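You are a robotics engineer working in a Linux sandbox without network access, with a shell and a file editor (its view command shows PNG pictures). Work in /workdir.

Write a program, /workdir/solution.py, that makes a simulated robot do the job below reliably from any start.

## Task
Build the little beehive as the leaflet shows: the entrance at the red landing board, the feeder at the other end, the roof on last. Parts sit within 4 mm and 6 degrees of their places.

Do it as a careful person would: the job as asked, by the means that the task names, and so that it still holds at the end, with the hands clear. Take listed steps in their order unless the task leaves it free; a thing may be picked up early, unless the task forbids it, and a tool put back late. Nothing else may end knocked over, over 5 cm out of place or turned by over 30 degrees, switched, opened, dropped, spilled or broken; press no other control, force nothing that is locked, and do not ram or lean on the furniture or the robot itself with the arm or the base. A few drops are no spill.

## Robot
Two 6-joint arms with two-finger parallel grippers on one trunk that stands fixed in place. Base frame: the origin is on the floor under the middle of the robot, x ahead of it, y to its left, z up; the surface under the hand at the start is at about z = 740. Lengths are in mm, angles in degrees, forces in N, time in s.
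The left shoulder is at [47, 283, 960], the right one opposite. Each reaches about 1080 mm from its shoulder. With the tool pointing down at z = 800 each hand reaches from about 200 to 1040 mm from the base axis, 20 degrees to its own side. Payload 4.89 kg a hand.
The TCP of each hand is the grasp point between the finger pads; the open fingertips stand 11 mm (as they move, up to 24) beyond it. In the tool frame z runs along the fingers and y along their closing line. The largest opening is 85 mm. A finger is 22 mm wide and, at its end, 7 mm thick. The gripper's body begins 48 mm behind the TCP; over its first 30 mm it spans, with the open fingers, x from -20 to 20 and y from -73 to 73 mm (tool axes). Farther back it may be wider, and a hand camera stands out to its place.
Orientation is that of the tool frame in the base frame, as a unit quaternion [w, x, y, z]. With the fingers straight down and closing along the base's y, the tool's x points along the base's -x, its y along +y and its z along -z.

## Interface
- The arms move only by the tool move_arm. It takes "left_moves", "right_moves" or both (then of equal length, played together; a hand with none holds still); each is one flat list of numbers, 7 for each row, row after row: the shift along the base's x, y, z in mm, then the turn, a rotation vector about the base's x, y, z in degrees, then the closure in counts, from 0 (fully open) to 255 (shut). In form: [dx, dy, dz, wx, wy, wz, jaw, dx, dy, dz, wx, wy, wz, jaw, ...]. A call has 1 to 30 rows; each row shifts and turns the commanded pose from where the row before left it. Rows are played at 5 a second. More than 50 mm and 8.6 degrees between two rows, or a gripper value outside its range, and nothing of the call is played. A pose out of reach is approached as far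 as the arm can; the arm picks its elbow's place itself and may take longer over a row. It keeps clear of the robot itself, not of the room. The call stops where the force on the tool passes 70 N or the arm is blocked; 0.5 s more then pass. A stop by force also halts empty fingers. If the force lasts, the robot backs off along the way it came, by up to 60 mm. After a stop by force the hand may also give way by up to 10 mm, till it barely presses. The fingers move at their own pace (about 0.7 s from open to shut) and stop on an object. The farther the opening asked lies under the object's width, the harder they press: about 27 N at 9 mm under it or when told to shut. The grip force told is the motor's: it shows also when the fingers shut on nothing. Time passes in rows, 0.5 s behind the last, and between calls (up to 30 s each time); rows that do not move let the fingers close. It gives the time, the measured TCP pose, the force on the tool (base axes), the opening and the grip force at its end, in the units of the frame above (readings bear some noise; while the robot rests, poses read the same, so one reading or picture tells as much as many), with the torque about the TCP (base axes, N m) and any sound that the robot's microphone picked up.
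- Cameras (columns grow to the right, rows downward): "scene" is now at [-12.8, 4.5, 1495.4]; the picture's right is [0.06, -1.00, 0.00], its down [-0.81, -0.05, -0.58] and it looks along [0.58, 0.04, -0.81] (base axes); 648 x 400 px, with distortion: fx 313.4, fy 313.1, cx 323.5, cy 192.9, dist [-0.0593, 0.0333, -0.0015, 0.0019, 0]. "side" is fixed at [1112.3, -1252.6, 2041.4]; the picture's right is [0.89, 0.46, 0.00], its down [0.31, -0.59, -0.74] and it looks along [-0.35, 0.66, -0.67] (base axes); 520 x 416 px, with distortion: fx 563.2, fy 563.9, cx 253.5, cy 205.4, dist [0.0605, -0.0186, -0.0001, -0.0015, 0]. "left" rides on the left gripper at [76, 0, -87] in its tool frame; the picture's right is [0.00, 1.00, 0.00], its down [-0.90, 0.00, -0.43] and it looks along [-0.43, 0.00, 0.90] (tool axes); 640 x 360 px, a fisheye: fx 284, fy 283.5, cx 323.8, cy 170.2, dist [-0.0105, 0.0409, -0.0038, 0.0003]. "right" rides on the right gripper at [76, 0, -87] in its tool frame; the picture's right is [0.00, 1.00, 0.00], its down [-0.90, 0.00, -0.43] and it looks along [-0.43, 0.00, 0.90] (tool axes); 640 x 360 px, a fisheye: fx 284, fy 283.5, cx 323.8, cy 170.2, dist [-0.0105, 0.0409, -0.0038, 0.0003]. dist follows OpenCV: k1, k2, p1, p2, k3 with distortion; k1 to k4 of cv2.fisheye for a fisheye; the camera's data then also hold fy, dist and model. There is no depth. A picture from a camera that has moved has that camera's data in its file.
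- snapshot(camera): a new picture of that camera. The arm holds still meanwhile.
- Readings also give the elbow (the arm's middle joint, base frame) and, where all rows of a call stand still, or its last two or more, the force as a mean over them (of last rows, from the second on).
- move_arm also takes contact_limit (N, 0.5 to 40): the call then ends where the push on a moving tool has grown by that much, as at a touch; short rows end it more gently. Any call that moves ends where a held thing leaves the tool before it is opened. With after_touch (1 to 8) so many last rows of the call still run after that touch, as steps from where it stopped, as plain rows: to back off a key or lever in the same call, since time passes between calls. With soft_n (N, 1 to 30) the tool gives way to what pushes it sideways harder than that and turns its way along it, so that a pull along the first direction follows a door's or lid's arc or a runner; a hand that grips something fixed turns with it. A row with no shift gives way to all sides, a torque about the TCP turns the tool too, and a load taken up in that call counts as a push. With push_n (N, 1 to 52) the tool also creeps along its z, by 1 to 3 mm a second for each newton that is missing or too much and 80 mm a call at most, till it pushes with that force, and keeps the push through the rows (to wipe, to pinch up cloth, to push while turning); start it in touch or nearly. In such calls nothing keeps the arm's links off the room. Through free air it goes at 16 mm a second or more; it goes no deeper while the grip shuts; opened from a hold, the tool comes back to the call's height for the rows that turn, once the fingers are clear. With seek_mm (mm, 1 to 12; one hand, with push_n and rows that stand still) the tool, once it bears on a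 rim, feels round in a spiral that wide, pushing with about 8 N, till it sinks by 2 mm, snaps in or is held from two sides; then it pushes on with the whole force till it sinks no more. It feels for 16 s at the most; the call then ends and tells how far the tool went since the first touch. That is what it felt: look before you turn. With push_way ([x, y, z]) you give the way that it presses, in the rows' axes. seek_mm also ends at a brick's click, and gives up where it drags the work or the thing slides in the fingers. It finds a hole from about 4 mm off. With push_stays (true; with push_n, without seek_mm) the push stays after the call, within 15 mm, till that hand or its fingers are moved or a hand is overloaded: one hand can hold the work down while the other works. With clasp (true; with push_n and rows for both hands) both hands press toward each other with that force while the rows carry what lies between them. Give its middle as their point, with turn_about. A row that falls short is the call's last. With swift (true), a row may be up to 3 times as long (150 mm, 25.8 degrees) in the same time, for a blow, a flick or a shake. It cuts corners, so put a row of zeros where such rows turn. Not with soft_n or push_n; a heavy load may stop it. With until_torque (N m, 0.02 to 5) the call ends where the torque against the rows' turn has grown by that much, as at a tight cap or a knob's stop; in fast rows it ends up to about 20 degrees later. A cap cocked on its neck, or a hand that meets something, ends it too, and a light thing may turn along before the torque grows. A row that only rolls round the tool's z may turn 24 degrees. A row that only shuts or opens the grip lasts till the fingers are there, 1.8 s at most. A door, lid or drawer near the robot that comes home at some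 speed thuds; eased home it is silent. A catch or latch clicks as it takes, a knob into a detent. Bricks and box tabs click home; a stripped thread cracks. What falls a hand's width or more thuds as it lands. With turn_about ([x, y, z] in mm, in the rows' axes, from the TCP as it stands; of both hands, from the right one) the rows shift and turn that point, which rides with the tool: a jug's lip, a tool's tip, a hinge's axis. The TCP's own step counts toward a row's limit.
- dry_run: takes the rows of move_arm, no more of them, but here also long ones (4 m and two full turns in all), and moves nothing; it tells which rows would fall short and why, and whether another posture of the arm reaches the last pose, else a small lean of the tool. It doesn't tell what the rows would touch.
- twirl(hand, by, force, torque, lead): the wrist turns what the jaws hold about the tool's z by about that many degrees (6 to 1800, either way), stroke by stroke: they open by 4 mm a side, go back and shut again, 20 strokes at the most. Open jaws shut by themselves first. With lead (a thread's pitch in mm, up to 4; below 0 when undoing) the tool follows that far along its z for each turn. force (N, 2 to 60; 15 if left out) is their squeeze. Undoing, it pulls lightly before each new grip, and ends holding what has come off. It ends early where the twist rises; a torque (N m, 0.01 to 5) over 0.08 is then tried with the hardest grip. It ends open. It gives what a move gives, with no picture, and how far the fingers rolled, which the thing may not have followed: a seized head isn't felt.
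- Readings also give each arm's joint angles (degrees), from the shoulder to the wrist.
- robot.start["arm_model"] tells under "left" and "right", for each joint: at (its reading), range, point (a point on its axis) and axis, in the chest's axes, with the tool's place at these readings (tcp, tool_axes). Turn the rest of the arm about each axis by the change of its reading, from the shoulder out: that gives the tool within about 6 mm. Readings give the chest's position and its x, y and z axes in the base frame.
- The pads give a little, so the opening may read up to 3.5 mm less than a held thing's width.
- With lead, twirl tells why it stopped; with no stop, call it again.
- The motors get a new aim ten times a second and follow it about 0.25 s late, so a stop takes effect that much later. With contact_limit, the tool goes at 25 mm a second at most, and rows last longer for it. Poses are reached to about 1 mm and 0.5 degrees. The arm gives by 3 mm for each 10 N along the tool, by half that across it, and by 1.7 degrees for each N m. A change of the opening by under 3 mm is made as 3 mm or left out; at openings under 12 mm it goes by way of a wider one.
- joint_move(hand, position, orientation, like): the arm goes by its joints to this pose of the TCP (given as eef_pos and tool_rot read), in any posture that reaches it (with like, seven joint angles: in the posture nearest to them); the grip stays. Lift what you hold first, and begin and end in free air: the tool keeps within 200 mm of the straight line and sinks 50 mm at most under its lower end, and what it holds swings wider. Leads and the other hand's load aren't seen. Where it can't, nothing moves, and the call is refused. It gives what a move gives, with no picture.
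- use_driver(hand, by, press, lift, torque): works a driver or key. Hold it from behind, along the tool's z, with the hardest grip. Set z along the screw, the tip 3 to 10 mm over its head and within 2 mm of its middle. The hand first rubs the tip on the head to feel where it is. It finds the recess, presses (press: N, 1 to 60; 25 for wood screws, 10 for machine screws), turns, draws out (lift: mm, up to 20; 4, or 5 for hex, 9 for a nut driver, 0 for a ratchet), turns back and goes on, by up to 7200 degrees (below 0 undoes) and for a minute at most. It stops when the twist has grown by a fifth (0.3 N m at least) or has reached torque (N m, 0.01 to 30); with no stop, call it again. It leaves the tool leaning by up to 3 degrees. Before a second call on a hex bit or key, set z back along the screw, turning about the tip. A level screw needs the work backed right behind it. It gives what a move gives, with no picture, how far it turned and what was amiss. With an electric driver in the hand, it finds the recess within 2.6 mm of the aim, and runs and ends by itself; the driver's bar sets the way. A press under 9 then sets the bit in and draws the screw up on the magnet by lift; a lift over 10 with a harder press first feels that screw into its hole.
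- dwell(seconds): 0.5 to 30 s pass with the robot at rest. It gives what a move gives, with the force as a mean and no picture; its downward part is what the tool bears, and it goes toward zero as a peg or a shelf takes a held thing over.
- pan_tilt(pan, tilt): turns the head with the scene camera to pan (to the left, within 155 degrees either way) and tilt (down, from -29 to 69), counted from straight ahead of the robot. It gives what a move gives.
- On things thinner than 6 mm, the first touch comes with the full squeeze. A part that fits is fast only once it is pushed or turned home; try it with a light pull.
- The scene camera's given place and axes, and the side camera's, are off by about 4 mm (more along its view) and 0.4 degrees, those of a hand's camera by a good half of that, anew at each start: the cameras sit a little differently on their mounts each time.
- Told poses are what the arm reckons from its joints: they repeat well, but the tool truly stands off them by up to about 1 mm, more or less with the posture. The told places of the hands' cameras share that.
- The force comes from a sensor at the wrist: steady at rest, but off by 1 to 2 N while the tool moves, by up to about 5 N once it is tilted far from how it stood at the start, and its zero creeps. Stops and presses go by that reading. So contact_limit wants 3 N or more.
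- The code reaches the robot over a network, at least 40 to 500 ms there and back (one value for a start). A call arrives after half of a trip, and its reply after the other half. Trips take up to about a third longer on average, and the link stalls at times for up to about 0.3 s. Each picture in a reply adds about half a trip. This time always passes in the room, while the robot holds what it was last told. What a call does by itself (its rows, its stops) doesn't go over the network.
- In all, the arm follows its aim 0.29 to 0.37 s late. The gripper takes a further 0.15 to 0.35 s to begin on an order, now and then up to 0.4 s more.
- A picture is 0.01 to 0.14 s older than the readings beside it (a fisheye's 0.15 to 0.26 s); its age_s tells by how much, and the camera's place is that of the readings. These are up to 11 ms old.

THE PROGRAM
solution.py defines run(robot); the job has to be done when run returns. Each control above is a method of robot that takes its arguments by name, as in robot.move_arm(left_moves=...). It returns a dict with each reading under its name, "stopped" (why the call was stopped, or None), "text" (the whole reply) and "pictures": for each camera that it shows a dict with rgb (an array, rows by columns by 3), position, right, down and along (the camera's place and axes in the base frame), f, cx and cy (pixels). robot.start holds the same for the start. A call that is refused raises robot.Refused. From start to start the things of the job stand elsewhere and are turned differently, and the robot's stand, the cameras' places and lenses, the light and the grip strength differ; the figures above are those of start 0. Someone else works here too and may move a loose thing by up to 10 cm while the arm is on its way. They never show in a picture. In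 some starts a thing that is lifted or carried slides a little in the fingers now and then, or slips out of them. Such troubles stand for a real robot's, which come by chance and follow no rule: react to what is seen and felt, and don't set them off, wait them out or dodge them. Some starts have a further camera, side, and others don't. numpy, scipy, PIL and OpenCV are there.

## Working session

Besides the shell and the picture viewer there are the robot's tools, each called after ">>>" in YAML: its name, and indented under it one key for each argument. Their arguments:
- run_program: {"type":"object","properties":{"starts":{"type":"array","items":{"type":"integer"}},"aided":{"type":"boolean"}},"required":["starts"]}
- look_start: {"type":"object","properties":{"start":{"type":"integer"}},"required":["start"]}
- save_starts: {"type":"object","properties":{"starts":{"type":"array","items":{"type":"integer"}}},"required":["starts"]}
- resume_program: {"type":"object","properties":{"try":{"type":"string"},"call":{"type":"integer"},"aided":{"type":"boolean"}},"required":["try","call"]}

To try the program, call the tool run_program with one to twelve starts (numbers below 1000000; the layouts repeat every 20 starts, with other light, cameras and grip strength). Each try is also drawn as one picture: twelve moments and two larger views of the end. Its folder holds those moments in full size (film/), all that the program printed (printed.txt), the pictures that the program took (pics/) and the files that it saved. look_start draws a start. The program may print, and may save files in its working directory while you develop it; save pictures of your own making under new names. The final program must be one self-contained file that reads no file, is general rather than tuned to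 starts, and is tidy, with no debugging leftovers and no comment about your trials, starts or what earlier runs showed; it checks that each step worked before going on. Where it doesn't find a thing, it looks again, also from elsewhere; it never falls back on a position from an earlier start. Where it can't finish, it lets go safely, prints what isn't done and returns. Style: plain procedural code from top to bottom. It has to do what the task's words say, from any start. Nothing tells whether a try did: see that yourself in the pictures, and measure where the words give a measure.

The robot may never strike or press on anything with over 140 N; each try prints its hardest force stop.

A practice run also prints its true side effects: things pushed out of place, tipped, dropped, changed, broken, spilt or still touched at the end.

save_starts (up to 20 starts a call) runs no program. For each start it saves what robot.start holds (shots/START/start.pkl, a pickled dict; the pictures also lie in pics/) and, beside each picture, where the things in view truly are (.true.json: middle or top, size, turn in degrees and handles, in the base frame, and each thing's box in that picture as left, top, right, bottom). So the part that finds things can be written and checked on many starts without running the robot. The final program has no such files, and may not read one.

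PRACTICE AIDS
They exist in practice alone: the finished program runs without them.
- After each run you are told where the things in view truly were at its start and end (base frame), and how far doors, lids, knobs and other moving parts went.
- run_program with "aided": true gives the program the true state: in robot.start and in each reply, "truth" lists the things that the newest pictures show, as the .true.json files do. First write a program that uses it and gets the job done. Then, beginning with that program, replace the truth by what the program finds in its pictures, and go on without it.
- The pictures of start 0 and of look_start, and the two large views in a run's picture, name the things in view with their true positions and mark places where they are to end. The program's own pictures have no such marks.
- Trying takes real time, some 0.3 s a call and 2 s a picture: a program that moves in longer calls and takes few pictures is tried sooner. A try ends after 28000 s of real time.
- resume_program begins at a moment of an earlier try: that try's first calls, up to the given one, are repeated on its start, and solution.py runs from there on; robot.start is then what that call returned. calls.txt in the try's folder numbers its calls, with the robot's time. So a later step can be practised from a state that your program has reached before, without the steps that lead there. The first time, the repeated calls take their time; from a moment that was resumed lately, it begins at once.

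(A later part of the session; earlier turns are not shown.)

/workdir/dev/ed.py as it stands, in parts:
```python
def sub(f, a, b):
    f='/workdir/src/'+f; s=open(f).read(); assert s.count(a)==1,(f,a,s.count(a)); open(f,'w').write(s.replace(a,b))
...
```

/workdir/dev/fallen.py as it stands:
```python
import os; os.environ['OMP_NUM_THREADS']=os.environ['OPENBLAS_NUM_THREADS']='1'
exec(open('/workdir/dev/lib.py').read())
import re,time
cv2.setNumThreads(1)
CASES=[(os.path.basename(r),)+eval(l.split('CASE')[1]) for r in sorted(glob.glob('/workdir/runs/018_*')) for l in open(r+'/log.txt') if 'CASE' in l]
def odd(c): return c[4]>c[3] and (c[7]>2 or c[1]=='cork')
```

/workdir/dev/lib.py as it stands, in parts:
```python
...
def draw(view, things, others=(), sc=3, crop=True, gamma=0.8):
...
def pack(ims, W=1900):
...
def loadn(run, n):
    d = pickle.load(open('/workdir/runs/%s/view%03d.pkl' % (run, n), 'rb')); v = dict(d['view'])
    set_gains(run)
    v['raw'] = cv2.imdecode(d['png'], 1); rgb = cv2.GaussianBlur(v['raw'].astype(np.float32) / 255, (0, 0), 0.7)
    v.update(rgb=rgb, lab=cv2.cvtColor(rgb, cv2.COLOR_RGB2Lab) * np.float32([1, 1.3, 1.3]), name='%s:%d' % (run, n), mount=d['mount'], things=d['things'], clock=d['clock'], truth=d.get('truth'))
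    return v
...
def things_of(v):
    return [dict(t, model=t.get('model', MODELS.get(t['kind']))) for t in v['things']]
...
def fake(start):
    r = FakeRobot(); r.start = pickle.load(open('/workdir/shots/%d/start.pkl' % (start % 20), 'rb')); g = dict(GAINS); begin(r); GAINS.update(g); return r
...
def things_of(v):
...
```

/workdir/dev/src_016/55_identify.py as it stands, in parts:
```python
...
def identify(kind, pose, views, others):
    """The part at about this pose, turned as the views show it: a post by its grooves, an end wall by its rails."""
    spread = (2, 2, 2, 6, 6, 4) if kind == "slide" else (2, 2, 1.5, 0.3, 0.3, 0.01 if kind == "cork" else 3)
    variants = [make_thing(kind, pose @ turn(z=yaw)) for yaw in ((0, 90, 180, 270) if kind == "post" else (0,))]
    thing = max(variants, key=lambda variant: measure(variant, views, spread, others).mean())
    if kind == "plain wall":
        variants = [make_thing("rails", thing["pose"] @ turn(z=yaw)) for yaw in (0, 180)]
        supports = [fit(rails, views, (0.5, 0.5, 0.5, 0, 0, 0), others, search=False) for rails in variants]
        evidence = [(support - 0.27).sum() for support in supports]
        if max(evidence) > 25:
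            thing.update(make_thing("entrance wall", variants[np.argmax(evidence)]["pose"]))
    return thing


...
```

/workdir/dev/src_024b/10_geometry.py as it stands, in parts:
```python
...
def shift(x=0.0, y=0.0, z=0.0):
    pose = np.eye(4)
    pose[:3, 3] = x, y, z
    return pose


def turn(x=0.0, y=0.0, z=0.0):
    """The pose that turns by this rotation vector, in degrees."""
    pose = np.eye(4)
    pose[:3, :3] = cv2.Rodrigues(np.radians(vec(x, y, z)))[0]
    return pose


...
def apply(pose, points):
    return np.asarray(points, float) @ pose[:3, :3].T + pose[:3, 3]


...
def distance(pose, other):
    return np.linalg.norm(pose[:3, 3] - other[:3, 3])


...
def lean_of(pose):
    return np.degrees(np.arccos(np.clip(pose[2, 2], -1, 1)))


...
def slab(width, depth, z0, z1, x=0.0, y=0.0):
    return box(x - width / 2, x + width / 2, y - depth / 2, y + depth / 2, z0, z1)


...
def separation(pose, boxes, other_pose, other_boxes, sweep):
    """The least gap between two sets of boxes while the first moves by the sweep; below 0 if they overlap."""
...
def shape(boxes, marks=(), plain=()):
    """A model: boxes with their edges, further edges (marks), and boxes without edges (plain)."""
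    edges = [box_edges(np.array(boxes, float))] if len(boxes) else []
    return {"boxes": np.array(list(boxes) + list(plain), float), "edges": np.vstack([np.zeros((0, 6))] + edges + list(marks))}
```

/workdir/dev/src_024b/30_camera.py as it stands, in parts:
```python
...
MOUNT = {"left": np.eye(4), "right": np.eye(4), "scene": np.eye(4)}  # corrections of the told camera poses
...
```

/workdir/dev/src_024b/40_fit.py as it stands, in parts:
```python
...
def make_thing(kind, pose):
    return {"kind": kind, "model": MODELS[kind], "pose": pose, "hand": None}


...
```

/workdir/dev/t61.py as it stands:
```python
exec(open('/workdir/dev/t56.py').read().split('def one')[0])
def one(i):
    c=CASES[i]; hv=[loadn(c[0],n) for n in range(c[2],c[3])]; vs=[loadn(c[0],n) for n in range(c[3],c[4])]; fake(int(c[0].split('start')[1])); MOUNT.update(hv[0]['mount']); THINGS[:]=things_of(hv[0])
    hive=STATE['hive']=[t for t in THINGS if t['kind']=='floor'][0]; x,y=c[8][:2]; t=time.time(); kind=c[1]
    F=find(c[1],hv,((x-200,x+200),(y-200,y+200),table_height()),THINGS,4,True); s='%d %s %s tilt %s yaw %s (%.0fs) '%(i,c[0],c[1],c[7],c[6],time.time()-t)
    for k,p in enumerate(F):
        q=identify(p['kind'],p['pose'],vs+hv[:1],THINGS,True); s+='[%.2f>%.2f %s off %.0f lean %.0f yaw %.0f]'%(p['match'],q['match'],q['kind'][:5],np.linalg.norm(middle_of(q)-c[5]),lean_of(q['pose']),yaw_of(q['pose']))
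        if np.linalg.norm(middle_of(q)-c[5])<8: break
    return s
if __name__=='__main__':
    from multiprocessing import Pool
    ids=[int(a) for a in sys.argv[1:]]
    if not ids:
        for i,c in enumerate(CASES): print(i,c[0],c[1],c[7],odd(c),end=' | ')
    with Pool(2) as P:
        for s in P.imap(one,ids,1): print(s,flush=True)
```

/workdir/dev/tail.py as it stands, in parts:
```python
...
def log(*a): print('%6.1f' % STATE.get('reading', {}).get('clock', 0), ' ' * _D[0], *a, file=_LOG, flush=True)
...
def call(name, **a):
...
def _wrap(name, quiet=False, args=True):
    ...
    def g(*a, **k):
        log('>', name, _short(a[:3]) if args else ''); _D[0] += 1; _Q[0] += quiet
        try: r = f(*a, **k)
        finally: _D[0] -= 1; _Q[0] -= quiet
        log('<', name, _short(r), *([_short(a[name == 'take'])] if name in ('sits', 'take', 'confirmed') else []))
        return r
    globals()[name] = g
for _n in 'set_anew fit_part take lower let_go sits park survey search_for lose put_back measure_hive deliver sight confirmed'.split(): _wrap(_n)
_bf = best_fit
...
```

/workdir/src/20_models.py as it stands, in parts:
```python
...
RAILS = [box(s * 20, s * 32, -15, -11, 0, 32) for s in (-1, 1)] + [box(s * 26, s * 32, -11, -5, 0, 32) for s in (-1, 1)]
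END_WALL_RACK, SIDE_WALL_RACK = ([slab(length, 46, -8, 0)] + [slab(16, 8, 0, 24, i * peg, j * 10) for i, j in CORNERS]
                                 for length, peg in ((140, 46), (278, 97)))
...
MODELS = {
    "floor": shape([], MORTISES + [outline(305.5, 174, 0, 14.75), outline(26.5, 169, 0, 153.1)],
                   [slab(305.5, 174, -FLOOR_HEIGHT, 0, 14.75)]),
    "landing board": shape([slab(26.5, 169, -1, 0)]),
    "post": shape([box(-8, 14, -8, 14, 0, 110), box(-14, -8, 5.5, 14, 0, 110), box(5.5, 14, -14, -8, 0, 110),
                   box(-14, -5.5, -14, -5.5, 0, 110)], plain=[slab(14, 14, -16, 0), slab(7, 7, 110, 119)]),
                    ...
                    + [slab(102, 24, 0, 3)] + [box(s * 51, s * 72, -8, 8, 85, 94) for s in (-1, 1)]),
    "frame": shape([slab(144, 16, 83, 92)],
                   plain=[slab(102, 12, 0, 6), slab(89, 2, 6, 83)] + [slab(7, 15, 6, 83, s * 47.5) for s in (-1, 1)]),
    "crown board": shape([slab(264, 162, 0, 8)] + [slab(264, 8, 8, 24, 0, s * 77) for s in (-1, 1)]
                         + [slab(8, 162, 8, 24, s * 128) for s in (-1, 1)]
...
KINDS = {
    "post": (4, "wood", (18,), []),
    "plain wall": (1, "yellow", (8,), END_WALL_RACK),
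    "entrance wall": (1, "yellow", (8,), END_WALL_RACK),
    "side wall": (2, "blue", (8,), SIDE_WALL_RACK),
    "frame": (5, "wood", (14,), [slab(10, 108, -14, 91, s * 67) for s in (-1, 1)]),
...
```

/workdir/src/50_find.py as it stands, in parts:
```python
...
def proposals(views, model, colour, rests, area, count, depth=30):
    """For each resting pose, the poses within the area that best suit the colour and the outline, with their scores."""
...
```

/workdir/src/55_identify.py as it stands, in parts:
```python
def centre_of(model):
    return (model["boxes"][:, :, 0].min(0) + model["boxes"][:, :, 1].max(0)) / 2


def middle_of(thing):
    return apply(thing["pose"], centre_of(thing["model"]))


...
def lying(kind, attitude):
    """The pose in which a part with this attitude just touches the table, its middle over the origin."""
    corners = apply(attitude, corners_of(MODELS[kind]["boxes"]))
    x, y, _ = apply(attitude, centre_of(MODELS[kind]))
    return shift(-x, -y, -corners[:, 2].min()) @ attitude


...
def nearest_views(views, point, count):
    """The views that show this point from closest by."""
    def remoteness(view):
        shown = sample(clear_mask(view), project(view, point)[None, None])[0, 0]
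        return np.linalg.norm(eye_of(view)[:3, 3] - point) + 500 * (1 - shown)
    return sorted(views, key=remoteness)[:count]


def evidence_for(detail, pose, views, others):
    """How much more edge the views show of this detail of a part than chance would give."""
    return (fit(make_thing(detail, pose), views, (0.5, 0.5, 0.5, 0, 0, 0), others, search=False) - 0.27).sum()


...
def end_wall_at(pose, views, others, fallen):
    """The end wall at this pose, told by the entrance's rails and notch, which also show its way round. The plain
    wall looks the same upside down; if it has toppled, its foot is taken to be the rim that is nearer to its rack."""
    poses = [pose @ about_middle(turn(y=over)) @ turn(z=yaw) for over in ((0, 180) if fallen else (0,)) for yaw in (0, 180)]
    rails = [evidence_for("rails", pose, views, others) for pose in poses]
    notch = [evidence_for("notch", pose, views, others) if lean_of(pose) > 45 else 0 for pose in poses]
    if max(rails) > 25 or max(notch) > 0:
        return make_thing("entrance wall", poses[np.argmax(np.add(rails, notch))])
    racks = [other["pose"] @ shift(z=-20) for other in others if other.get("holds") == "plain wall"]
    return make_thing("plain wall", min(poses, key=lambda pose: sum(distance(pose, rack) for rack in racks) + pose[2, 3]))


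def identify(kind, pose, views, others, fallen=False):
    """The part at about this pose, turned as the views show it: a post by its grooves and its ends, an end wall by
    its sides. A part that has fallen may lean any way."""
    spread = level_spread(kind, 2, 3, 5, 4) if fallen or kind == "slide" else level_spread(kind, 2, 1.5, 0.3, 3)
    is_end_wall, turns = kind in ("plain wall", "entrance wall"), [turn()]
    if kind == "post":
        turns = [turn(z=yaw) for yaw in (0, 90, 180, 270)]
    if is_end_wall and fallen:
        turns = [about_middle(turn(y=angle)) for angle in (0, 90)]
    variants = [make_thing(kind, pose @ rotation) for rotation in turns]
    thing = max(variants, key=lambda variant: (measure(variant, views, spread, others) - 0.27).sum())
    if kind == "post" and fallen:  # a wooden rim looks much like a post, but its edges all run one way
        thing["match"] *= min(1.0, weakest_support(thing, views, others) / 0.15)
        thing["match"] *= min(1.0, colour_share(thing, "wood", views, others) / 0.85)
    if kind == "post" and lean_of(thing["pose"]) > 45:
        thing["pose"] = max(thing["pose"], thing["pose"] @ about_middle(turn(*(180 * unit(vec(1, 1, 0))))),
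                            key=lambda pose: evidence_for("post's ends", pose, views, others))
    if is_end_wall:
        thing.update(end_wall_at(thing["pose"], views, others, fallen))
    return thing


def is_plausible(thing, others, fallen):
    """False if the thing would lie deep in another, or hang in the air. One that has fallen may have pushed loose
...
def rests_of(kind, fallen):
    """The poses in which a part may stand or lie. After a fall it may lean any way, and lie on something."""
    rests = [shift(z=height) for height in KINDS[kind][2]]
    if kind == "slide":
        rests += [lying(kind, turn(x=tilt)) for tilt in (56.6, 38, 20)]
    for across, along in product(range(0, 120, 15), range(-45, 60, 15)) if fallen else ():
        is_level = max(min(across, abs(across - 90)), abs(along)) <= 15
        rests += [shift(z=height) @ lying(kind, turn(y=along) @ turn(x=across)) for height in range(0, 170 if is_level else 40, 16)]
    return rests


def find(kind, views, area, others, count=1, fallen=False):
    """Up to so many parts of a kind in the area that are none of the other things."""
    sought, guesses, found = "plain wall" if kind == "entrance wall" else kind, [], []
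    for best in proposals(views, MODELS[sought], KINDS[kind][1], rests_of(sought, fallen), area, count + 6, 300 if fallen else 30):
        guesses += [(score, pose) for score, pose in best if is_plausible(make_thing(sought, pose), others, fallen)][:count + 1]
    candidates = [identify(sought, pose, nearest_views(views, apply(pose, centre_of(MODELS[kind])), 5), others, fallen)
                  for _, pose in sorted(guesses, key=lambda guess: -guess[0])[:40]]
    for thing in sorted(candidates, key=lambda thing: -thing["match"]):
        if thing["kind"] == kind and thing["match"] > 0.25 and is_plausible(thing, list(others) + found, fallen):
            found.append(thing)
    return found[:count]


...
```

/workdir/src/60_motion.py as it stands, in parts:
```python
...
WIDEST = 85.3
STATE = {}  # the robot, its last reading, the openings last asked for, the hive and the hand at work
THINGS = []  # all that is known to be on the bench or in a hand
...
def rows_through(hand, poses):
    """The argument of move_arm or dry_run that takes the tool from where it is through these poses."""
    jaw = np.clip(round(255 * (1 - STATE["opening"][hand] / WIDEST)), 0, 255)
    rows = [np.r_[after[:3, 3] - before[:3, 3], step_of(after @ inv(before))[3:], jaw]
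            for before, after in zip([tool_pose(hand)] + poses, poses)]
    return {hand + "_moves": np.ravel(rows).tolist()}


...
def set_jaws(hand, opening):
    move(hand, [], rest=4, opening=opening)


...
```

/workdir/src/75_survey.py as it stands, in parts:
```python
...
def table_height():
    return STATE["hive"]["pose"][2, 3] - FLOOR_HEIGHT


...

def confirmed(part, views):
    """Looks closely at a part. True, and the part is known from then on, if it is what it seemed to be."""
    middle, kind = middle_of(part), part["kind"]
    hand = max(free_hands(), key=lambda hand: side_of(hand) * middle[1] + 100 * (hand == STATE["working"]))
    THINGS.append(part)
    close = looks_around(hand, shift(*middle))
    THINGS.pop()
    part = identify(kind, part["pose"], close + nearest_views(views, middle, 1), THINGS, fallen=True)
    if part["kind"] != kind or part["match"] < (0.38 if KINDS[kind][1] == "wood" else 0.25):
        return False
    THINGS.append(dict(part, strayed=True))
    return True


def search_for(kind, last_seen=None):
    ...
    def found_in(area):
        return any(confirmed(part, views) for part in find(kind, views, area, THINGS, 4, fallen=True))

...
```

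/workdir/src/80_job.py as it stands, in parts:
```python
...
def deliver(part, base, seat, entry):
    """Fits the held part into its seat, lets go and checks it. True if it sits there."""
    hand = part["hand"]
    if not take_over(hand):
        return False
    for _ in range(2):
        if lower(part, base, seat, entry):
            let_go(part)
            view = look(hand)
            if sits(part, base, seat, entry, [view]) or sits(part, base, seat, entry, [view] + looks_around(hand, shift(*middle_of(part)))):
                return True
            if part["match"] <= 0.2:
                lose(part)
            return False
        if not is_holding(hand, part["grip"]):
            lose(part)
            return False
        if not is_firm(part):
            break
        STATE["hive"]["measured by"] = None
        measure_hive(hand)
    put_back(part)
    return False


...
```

View /workdir/v/a.png

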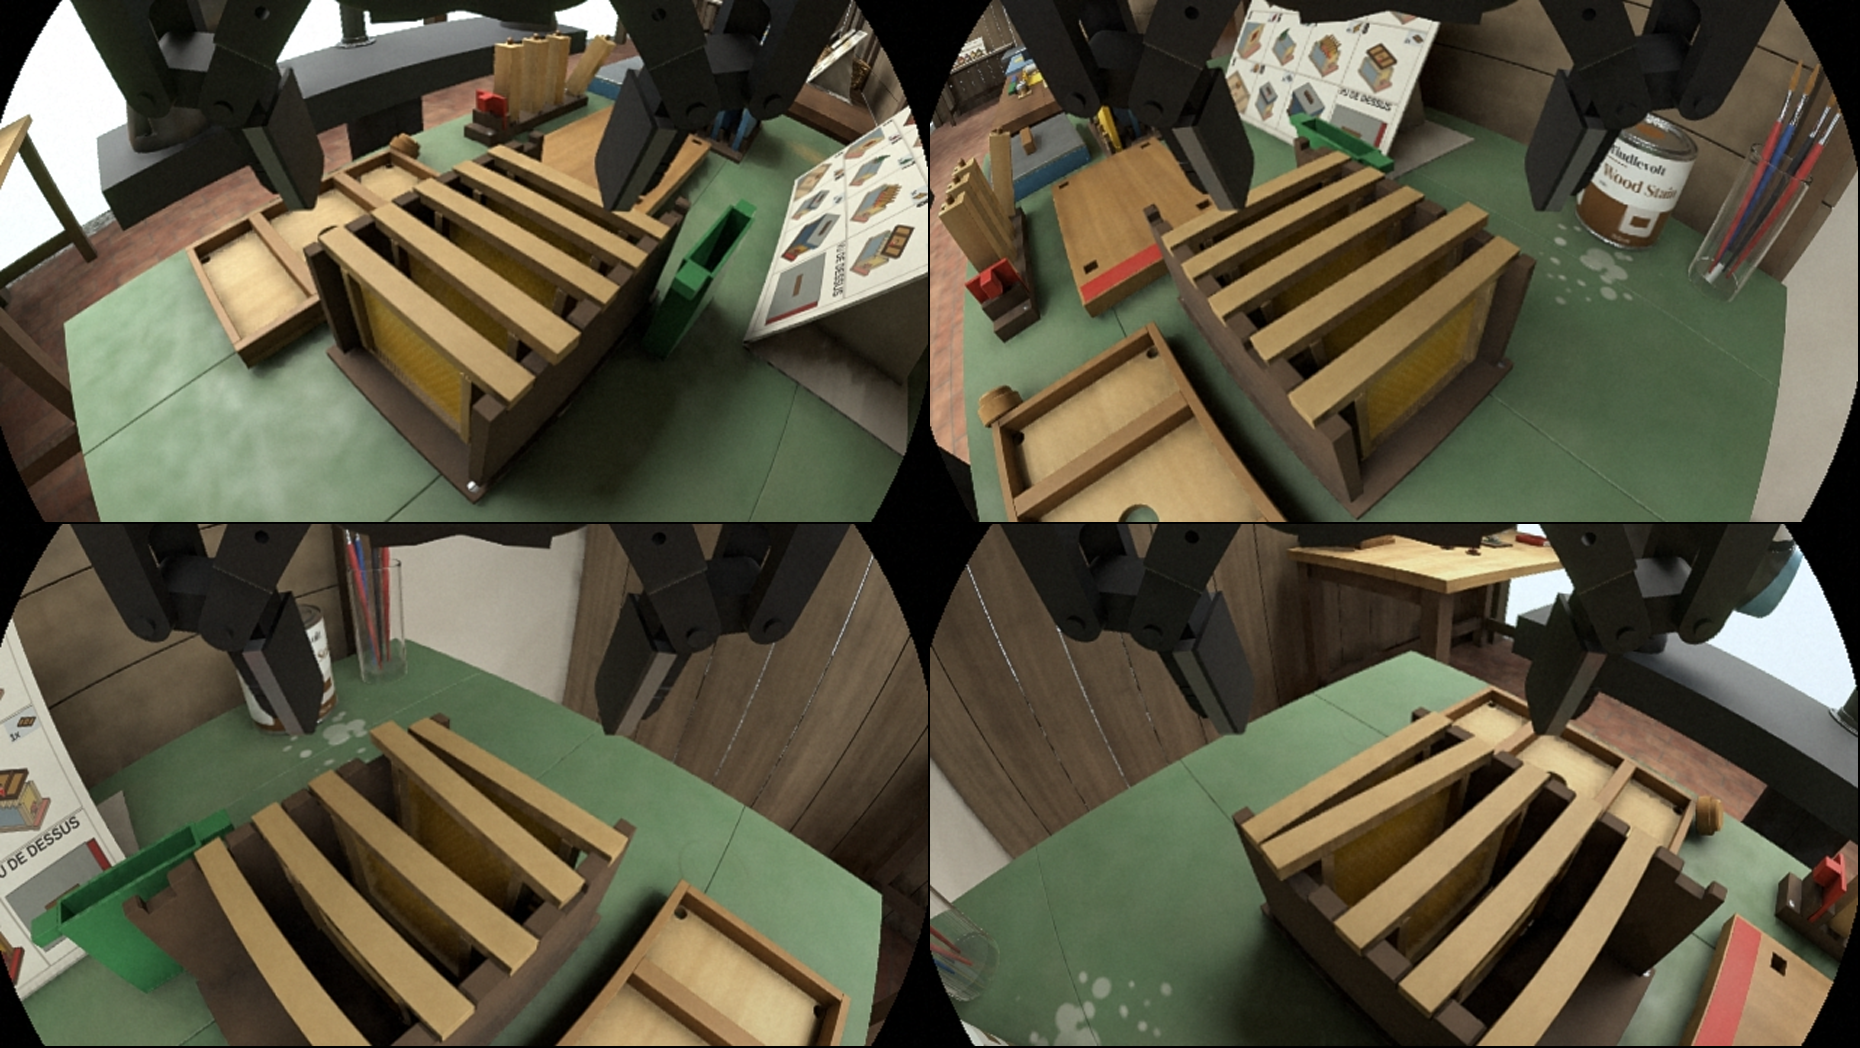

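```bash
cd /workdir && python - <<'E'
exec(open('dev/ed.py').read())
sub('20_models.py','''    "frame": shape([slab(144, 16, 83, 92)],
                   plain=[slab(102, 12, 0, 6), slab(89, 2, 6, 83)] + [slab(7, 15, 6, 83, s * 47.5) for s in (-1, 1)]),
''','''    "frame": shape(FRAME_BARS[:1], plain=FRAME_BARS[1:] + [slab(89, 2, 6, 83)]),
    "lying frame": shape(FRAME_BARS),
''')
sub('20_models.py','''END_WALL_RACK, SIDE''','''FRAME_BARS = [slab(144, 16, 83, 92), slab(102, 12, 0, 6)] + [slab(7, 15, 6, 83, s * 47.5) for s in (-1, 1)]
END_WALL_RACK, SIDE''')
sub('40_fit.py','''    return {"kind": kind, "model": MODELS[kind], "pose": pose, "hand": None}''','''    model = MODELS["lying frame" if kind == "frame" and lean_of(pose) > 25 else kind]
    return {"kind": kind, "model": model, "pose": pose, "hand": None}''')
sub('55_identify.py','''    for best in proposals(views, MODELS[sought], KINDS[kind][1], rests_of(sought, fallen), area, count + 6, 300 if fallen else 30):
''','''    model, depth = MODELS["lying frame" if fallen and kind == "frame" else sought], 300 if fallen else 30
    for best in proposals(views, model, KINDS[kind][1], rests_of(sought, fallen), area, count + 6, depth):
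''')
sub('75_survey.py','''    part = identify(kind, part["pose"], close + nearest_views(views, middle, 1), THINGS, fallen=True)
    if part["kind"] != kind or part["match"] < (0.38 if KINDS[kind][1] == "wood" else 0.25):
''','''    for _ in range(2):
        part = identify(kind, part["pose"], close + nearest_views(views, middle, 1), THINGS, fallen=True)
    if part["kind"] != kind or part["match"] < 0.36:
''')
E
cat > dev/x6.py <<'E'


# ---- forced drops on the way to the seat
_take = take; _TAKEN = {}; _ARMED = [None]
def take(hand, part, grip):
    ok = _take(hand, part, grip); kind = part["kind"]
    if ok and not part.get("strayed"):
        _TAKEN[kind] = _TAKEN.get(kind, 0) + 1
        if _TAKEN[kind] in _DROPS.get(kind, ()): _ARMED[0] = part
    return ok
_play = play
def play(hand, poses, opening=None, **options):
    part = _ARMED[0]
    if not part or part["hand"] != hand: return _play(hand, poses, opening, **options)
    _ARMED[0] = None
    rng = np.random.default_rng(int(abs(part["home"][0, 3]) * 1000)); n = int(rng.integers(*_ROWS(min(len(poses) - 3, 27)))); w = part["grip"]["width"]
    rows = np.reshape(rows_through(hand, poses[:n + 3])[hand + "_moves"], (-1, 7)); rows[n:, 6] = round(255 * (1 - (w + 2) / WIDEST))
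    log("DROP", part["kind"], n, len(poses)); call("move_arm", **{hand + "_moves": rows.ravel().tolist()}); set_jaws(hand, w + 3); set_jaws(hand, 0)
    return "left the tool"
_fp = fit_part
def fit_part(kind, seat):
    ok = _fp(kind, seat)
    if not ok: print("FAILED", kind)
    return True
_ROWS = lambda n: (0, n)
E
echo '_DROPS = {"feeder": (1,), "frame": (2,), "crown board": (1,), "roof": (1,)}' > dev/x6a.py
echo '_DROPS = {"post": (2,), "side wall": (1,), "plain wall": (1,), "entrance wall": (1,)}; STEPS = STEPS[:8]' > dev/x6b.py
sed -i "s/'set_anew fit_part take/'hand_over accept meeting_pose grasp fit_part take/" dev/tail.py; sleep 400; cat /tmp/t61.out
```

```text
0 018_start13 post tilt 75 yaw -119.0 (214s) [0.59>0.51 post off 1 lean 75 yaw -119]
1 018_start13 post tilt 84 yaw -94.0 (170s) [0.62>0.51 post off 2 lean 84 yaw -94]
2 018_start13 cork tilt -1 yaw 0 (72s) [0.67>0.59 cork off 41 lean 1 yaw -120][0.46>0.26 cork off 94 lean 83 yaw -90]
3 018_start13 plain wall tilt 5 yaw -90.0 (34s) [0.42>0.55 plain off 3 lean 5 yaw -90]
```

```bash
sleep 570; cat /tmp/t61.out | tail -n +5
```

```text
8 018_start15 post tilt 97 yaw -32.0 (264s) [0.50>0.50 post off 0 lean 97 yaw -32]
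9 018_start15 cork tilt -1 yaw 0 (83s) [0.55>0.53 cork off 49 lean 1 yaw -120][0.44>0.30 cork off 110 lean 83 yaw -90][0.35>0.57 cork off 218 lean 89 yaw -0]
11 018_start15 side wall tilt 111 yaw -94.0 (58s) [0.45>0.41 side  off 1 lean 111 yaw 86]
13 018_start15 feeder tilt 3 yaw -94.0 (26s) [0.68>0.66 feede off 1 lean 3 yaw 176]
15 018_start18 post tilt 90 yaw 176.0 (201s) [0.59>0.51 post off 1 lean 90 yaw 179]
17 018_start18 entrance wall tilt 74 yaw -90.0 (35s) [0.53>0.48 entra off 1 lean 74 yaw -90]
19 018_start19 post tilt 23 yaw -88.0 (205s) [0.31>0.13 post off 17 lean 4 yaw -90][0.30>0.03 post off 86 lean 84 yaw 144][0.28>0.11 post off 188 lean 92 yaw -176]
21 018_start19 plain wall tilt 14 yaw -95.0 (38s) [0.30>0.10 plain off 57 lean 78 yaw 97]
23 018_start19 frame tilt 4 yaw -94.0 (230s) [0.70>0.61 frame off 44 lean 1 yaw 180][0.70>0.64 frame off 30 lean 0 yaw -0][0.70>0.63 frame off 30 lean 0 yaw 180][0.68>0.60 frame off 2 lean 4 yaw -4]
27 018_start2 entrance wall tilt 87 yaw -97.0 (58s) [0.76>0.58 entra off 1 lean 86 yaw -97]
34 018_start3 entrance wall tilt 93 yaw -131.0 (51s) [0.64>0.57 entra off 1 lean 92 yaw -131]
```

```bash
sleep 500; cat /tmp/t61.out | tail -n +5 | cut -c1-220; pgrep -f t61 | wc -l
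```

```text
8 018_start15 post tilt 97 yaw -32.0 (264s) [0.50>0.50 post off 0 lean 97 yaw -32]
9 018_start15 cork tilt -1 yaw 0 (83s) [0.55>0.53 cork off 49 lean 1 yaw -120][0.44>0.30 cork off 110 lean 83 yaw -90][0.35>0.57 cork off 218 lean 89 yaw -0]
11 018_start15 side wall tilt 111 yaw -94.0 (58s) [0.45>0.41 side  off 1 lean 111 yaw 86]
13 018_start15 feeder tilt 3 yaw -94.0 (26s) [0.68>0.66 feede off 1 lean 3 yaw 176]
15 018_start18 post tilt 90 yaw 176.0 (201s) [0.59>0.51 post off 1 lean 90 yaw 179]
17 018_start18 entrance wall tilt 74 yaw -90.0 (35s) [0.53>0.48 entra off 1 lean 74 yaw -90]
19 018_start19 post tilt 23 yaw -88.0 (205s) [0.31>0.13 post off 17 lean 4 yaw -90][0.30>0.03 post off 86 lean 84 yaw 144][0.28>0.11 post off 188 lean 92 yaw -176]
21 018_start19 plain wall tilt 14 yaw -95.0 (38s) [0.30>0.10 plain off 57 lean 78 yaw 97]
23 018_start19 frame tilt 4 yaw -94.0 (230s) [0.70>0.61 frame off 44 lean 1 yaw 180][0.70>0.64 frame off 30 lean 0 yaw -0][0.70>0.63 frame off 30 lean 0 yaw 180][0.68>0.60 frame off 2 lean 4 yaw -4]
27 018_start2 entrance wall tilt 87 yaw -97.0 (58s) [0.76>0.58 entra off 1 lean 86 yaw -97]
34 018_start3 entrance wall tilt 93 yaw -131.0 (51s) [0.64>0.57 entra off 1 lean 92 yaw -131]
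45 018_start5 post tilt 102 yaw 180.0 (241s) [0.56>0.55 post off 1 lean 101 yaw 180]
51 018_start6 post tilt 25 yaw -89.0 (244s) [0.58>0.59 post off 0 lean 25 yaw -90]
54 018_start6 entrance wall tilt 86 yaw -97.0 (61s) [0.75>0.56 entra off 1 lean 86 yaw -97]
61 018_start7 entrance wall tilt 86 yaw -70.0 (58s) [0.74>0.64 entra off 0 lean 86 yaw -70]
62 018_start7 side wall tilt 8 yaw -89.0 (45s) [0.63>0.47 side  off 1 lean 8 yaw 91]
64 018_start7 feeder tilt 4 yaw -92.0 (27s) [0.61>0.48 feede off 1 lean 4 yaw 178]
65 022_start63 plain wall tilt 88 yaw -80.0 (66s) [0.70>0.58 plain off 1 lean 88 yaw 100]
66 021_start63 post tilt 15 yaw -78.0 (179s) [0.62>0.54 post off 1 lean 15 yaw -79]
67 020_start11 side wall tilt 90 yaw -97.0 (59s) [0.51>0.47 side  off 1 lean 89 yaw 83]
68 020_start4 side wall tilt 69 yaw -90.0 (64s) [0.70>0.60 side  off 0 lean 69 yaw 90]
69 020_start6 side wall tilt 91 yaw -97.0 (62s) [0.60>0.52 side  off 1 lean 91 yaw 83]
70 020_start7 side wall tilt 28 yaw -80.0 (43s) [0.54>0.42 side  off 41 lean 5 yaw 90][0.40>0.29 side  off 12 lean 15 yaw -80]
0
```

```bash
cd /workdir; cat > dev/t63.py <<'E'
exec(open('/workdir/dev/t61.py').read().split('def one')[0])
def one(i):
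    c=CASES[i]; hv=[loadn(c[0],n) for n in range(c[2],c[3])]; vs=[loadn(c[0],n) for n in range(c[3],c[4])]; fake(int(c[0].split('start')[1])); MOUNT.update(hv[0]['mount']); THINGS[:]=things_of(hv[0])
    hive=STATE['hive']=[t for t in THINGS if t['kind']=='floor'][0]; x,y=c[8][:2]; kind=c[1]; s='%d %s %s tilt %s yaw %s\n'%(i,c[0],kind,c[7],c[6])
    x,y=c[5][:2]; G=[]
    for best in proposals(hv,MODELS[kind],KINDS[kind][1],rests_of(kind,True),((x-100,x+100),(y-100,y+100),table_height()),10,300):
        G+=[(sc,p) for sc,p in best if is_plausible(make_thing(kind,p),THINGS,True)][:5]
    G.sort(key=lambda g:-g[0]); k=0
    for r,(sc,p) in enumerate(G):
        d=np.linalg.norm(apply(p,centre_of(MODELS[kind]))-c[5])
        if r<3 or (d<16 and abs(lean_of(p)-c[7])<14 and k<6):
            k+=r>=3; q=identify(kind,p,hv,THINGS,True); s+='  rank %d sc %.2f off %.0f lean %.0f -> m %.2f off %.0f lean %.0f\n'%(r,sc,d,lean_of(p),q['match'],np.linalg.norm(middle_of(q)-c[5]),lean_of(q['pose']))
    cv2.imwrite('/tmp/c%d.png'%i,np.hstack([v['raw'][::-1,::-1,::-1] for v in hv]))
    return s
if __name__=='__main__':
    from multiprocessing import Pool
    ids=[int(a) for a in sys.argv[1:]]
    with Pool(2) as P:
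        for s in P.imap(one,ids,1): print(s,flush=True)
    cv2.imwrite('/workdir/v/a.png',np.vstack([cv2.imread('/tmp/c%d.png'%i) for i in ids]))
E
python dev/t63.py 19 21 70
```

```text
Traceback (most recent call last):
  File "/workdir/dev/t63.py", line 1, in <module>
    exec(open('/workdir/dev/t61.py').read().split('def one')[0])
    ~~~~^^^^^^^^^^^^^^^^^^^^^^^^^^^^^^^^^^^^^^^^^^^^^^^^^^^^^^^^
  File "<string>", line 1
    exec(open('/workdir/dev/t56.py').read().split('
                                                  ^
SyntaxError: unterminated string literal (detected at line 1)
```

View /workdir/v/a.png

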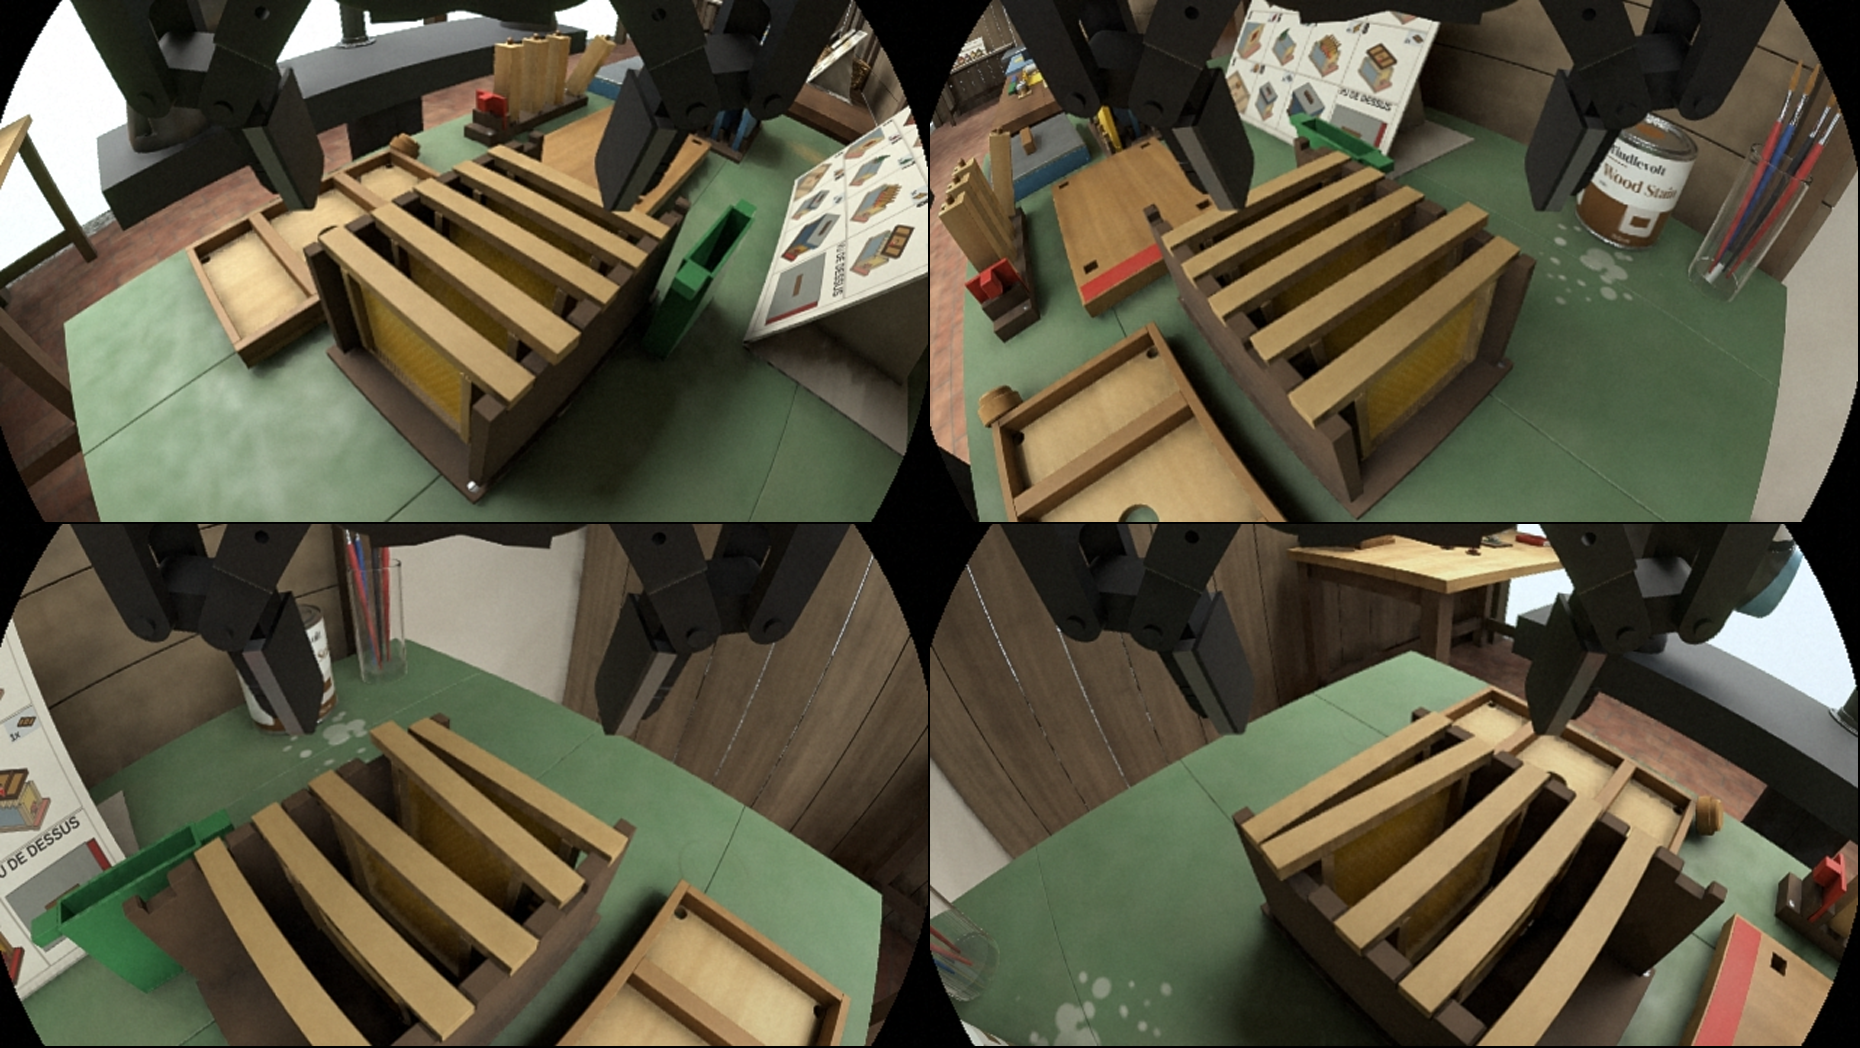

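```bash
cd /workdir; sed -i '1s/t61/t56/' dev/t63.py; python dev/t63.py 19 21 70
```

```text
19 018_start19 post tilt 23 yaw -88.0
  rank 0 sc 0.28 off 22 lean 0 -> m 0.31 off 19 lean 3
  rank 1 sc 0.26 off 21 lean 0 -> m 0.32 off 18 lean 3
  rank 2 sc 0.25 off 7 lean 45 -> m 0.25 off 3 lean 46
  rank 11 sc 0.22 off 8 lean 30 -> m 0.56 off 1 lean 23
  rank 22 sc 0.20 off 11 lean 33 -> m 0.37 off 5 lean 29
  rank 77 sc 0.15 off 11 lean 33 -> m 0.35 off 7 lean 31
  rank 84 sc 0.15 off 13 lean 30 -> m 0.49 off 1 lean 23
  rank 88 sc 0.15 off 13 lean 15 -> m 0.31 off 17 lean 22
  rank 121 sc 0.13 off 13 lean 15 -> m 0.31 off 10 lean 15

21 018_start19 plain wall tilt 14 yaw -95.0
  rank 0 sc 0.44 off 11 lean 0 -> m 0.63 off 5 lean 14
  rank 1 sc 0.41 off 15 lean 0 -> m 0.63 off 5 lean 13
  rank 2 sc 0.40 off 10 lean 15 -> m 0.63 off 4 lean 14
  rank 3 sc 0.40 off 7 lean 15 -> m 0.63 off 5 lean 14
  rank 4 sc 0.40 off 7 lean 15 -> m 0.63 off 5 lean 14
  rank 6 sc 0.39 off 10 lean 15 -> m 0.63 off 4 lean 14

70 020_start7 side wall tilt 28 yaw -80.0
  rank 0 sc 0.34 off 47 lean 0 -> m 0.54 off 41 lean 5
  rank 1 sc 0.30 off 46 lean 0 -> m 0.53 off 41 lean 5
  rank 2 sc 0.21 off 47 lean 0 -> m 0.53 off 41 lean 5
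  rank 8 sc 0.18 off 13 lean 15 -> m 0.41 off 10 lean 17
```

```bash
cd /workdir; cat > /tmp/a.py <<'E'
exec(open('/workdir/dev/t56.py').read().split('def one')[0])
c=CASES[21]; hv=[loadn(c[0],n) for n in range(c[2],c[3])]; vs=[loadn(c[0],n) for n in range(c[3],c[4])]; fake(int(c[0].split('start')[1])); MOUNT.update(hv[0]['mount']); THINGS[:]=things_of(hv[0])
STATE['hive']=THINGS[0]; kind=c[1]; x,y=c[5][:2]
G=[g for b in proposals(hv,MODELS[kind],'yellow',[shift(z=h)@lying(kind,turn(x=15)) for h in (0,16,32)],((x-100,x+100),(y-100,y+100),table_height()),10,300) for g in b]
p=max(G,key=lambda g:g[0])[1]; q=identify(kind,p,hv,THINGS,True); print(q['kind'],fmt(q['pose']),q['match'],c)
print([(o['kind'],round(separation(q['pose'],q['model']['boxes'],o['pose'],o['model']['boxes'],np.zeros(3)),1)) for o in THINGS if distance(o['pose'],q['pose'])<200])
print([evidence_for('rails',q['pose']@turn(z=y),hv,THINGS) for y in (0,180)])
cv2.imwrite('/workdir/v/a.png',pack([draw(v,[q],THINGS,3) for v in hv+vs[:2]]))
E
python /tmp/a.py
```

```text
entrance wall [569.15, 360.41, 865.79, 174.28, -4.26, 83.07] 0.43337616248699257 ('018_start19', 'plain wall', 47, 50, 54, [571.0, 372.0, 815.0], -95.0, 14, [568.5, 388.1, 746.3])
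[('side wall', np.float64(52.5)), ('side wall', np.float64(11.6)), ('rack', np.float64(34.3)), ('rack', np.float64(2.7)), ('rack', np.float64(-10.2)), ('entrance wall', np.float64(-3.7)), ('rack', np.float64(3.2)), ('roof', np.float64(48.4))]
[np.float64(-14.510987520680079), np.float64(-35.07827260151901)]
```

View /workdir/v/a.png

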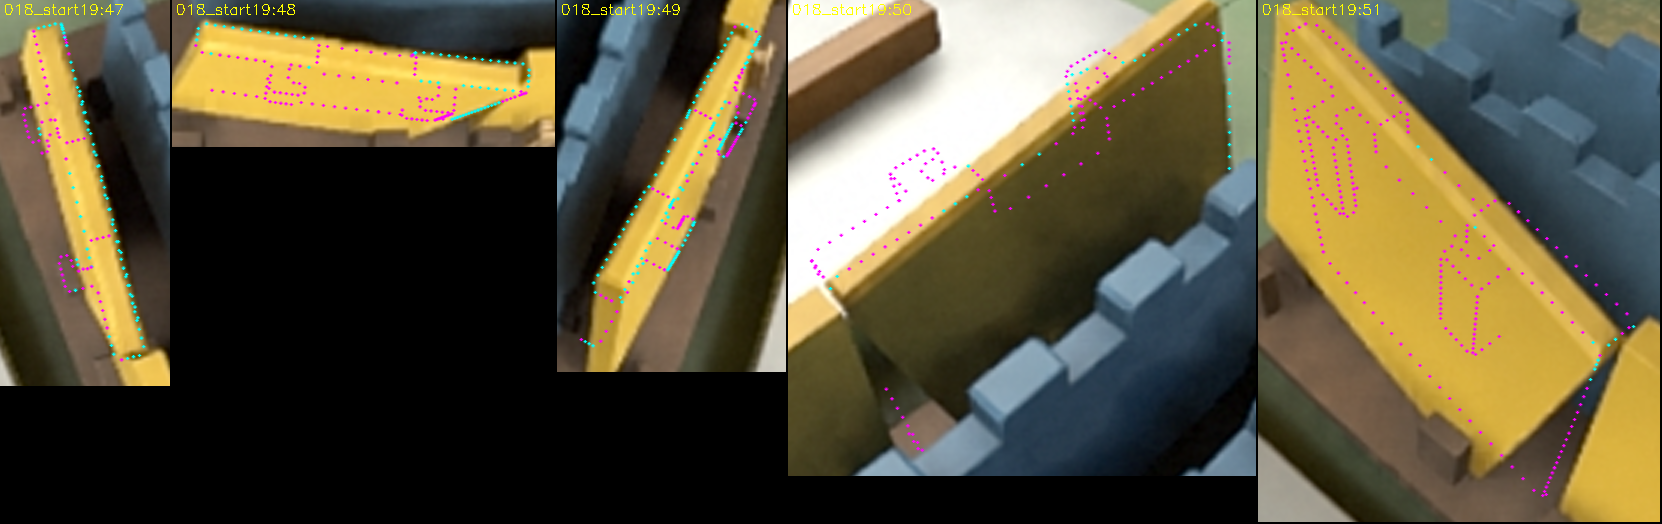

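```bash
cd /workdir && python - <<'E'
exec(open('dev/ed.py').read())
sub('55_identify.py','if lean_of(pose) > 45 else 0 for pose in poses]','if 45 < lean_of(pose) < 135 else 0 for pose in poses]')
sub('55_identify.py','''    is_end_wall, turns = kind in ("plain wall", "entrance wall"), [turn()]
''','''    kind, turns = "plain wall" if kind == "entrance wall" else kind, [turn()]
''')
sub('55_identify.py','    if is_end_wall and fallen:','    if kind == "plain wall" and fallen:')
sub('55_identify.py','    if is_end_wall:','    if kind == "plain wall":')
sub('55_identify.py','''    for across, along in product(range(0, 120, 15), range(-45, 60, 15)) if fallen else ():''','''    sideways = (0,) if kind in ("post", "cork") else range(-45, 60, 15)
    for across, along in product(range(0, 120, 15), sideways) if fallen else ():''')
sub('55_identify.py','[:40]]','[:60]]')
sub('55_identify.py','''        if thing["kind"] == kind and thing["match"] > 0.25 and''','''        if (thing["kind"] == kind or fallen) and thing["match"] > 0.25 and''')
sub('75_survey.py','def confirmed(part, views):','def confirmed(kind, part, views):')
sub('75_survey.py','''if it is what it seemed to be."""
    middle, kind = middle_of(part), part["kind"]''','''if it is one of this kind."""
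    middle = middle_of(part)''')
sub('75_survey.py','any(confirmed(part, views)','any(confirmed(kind, part, views)')
E
sed -i "s/\[_short(a\[name == 'take'\])\] if name in ('sits', 'take', 'confirmed')/[_short(a[name != 'sits'] if name != 'confirmed' else THINGS[-1])] if name in ('sits', 'take', 'confirmed', 'grasp')/" dev/tail.py
sed -i "s/q=identify(p\['kind'\],p\['pose'\],vs+hv\[:1\],THINGS,True);/q=identify(kind,identify(kind,p['pose'],vs+hv[:1],THINGS,True)['pose'],vs+hv[:1],THINGS,True);/" dev/t61.py
python dev/t61.py 19 21 70 17 8 2; dev/build.sh dev/tail.py dev/x6.py dev/x6a.py
```

```text
19 018_start19 post tilt 23 yaw -88.0 (75s) [0.56>0.53 post off 1 lean 23 yaw -88]
21 018_start19 plain wall tilt 14 yaw -95.0 (47s) [0.63>0.56 plain off 2 lean 14 yaw 85]
70 020_start7 side wall tilt 28 yaw -80.0 (46s) [0.54>0.42 side  off 41 lean 5 yaw 90][0.40>0.29 side  off 13 lean 15 yaw -80]
17 018_start18 entrance wall tilt 74 yaw -90.0 (51s) [0.53>0.56 entra off 1 lean 74 yaw -90]
8 018_start15 post tilt 97 yaw -32.0 (73s) [0.50>0.50 post off 0 lean 97 yaw -32]
2 018_start13 cork tilt -1 yaw 0 (20s) [0.74>0.74 cork off 249 lean 101 yaw -180][0.67>0.60 cork off 41 lean 1 yaw -120][0.63>0.59 cork off 41 lean 1 yaw -120][0.49>0.20 cork off 94 lean 82 yaw -89]
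1841 solution.py
```

```bash
cd /workdir; cat > /tmp/a.py <<'E'
exec(open('/workdir/dev/t56.py').read().split('def one')[0])
ims=[]
for i in (2,9,16,20,33,39,46,53,60):
    c=CASES[i]; v=loadn(c[0],c[3]); ims.append(draw(v,[],[],1,False))
cv2.imwrite('/workdir/v/a.png',pack(ims,1930))
E
python /tmp/a.py
```

```text
(no output)
```

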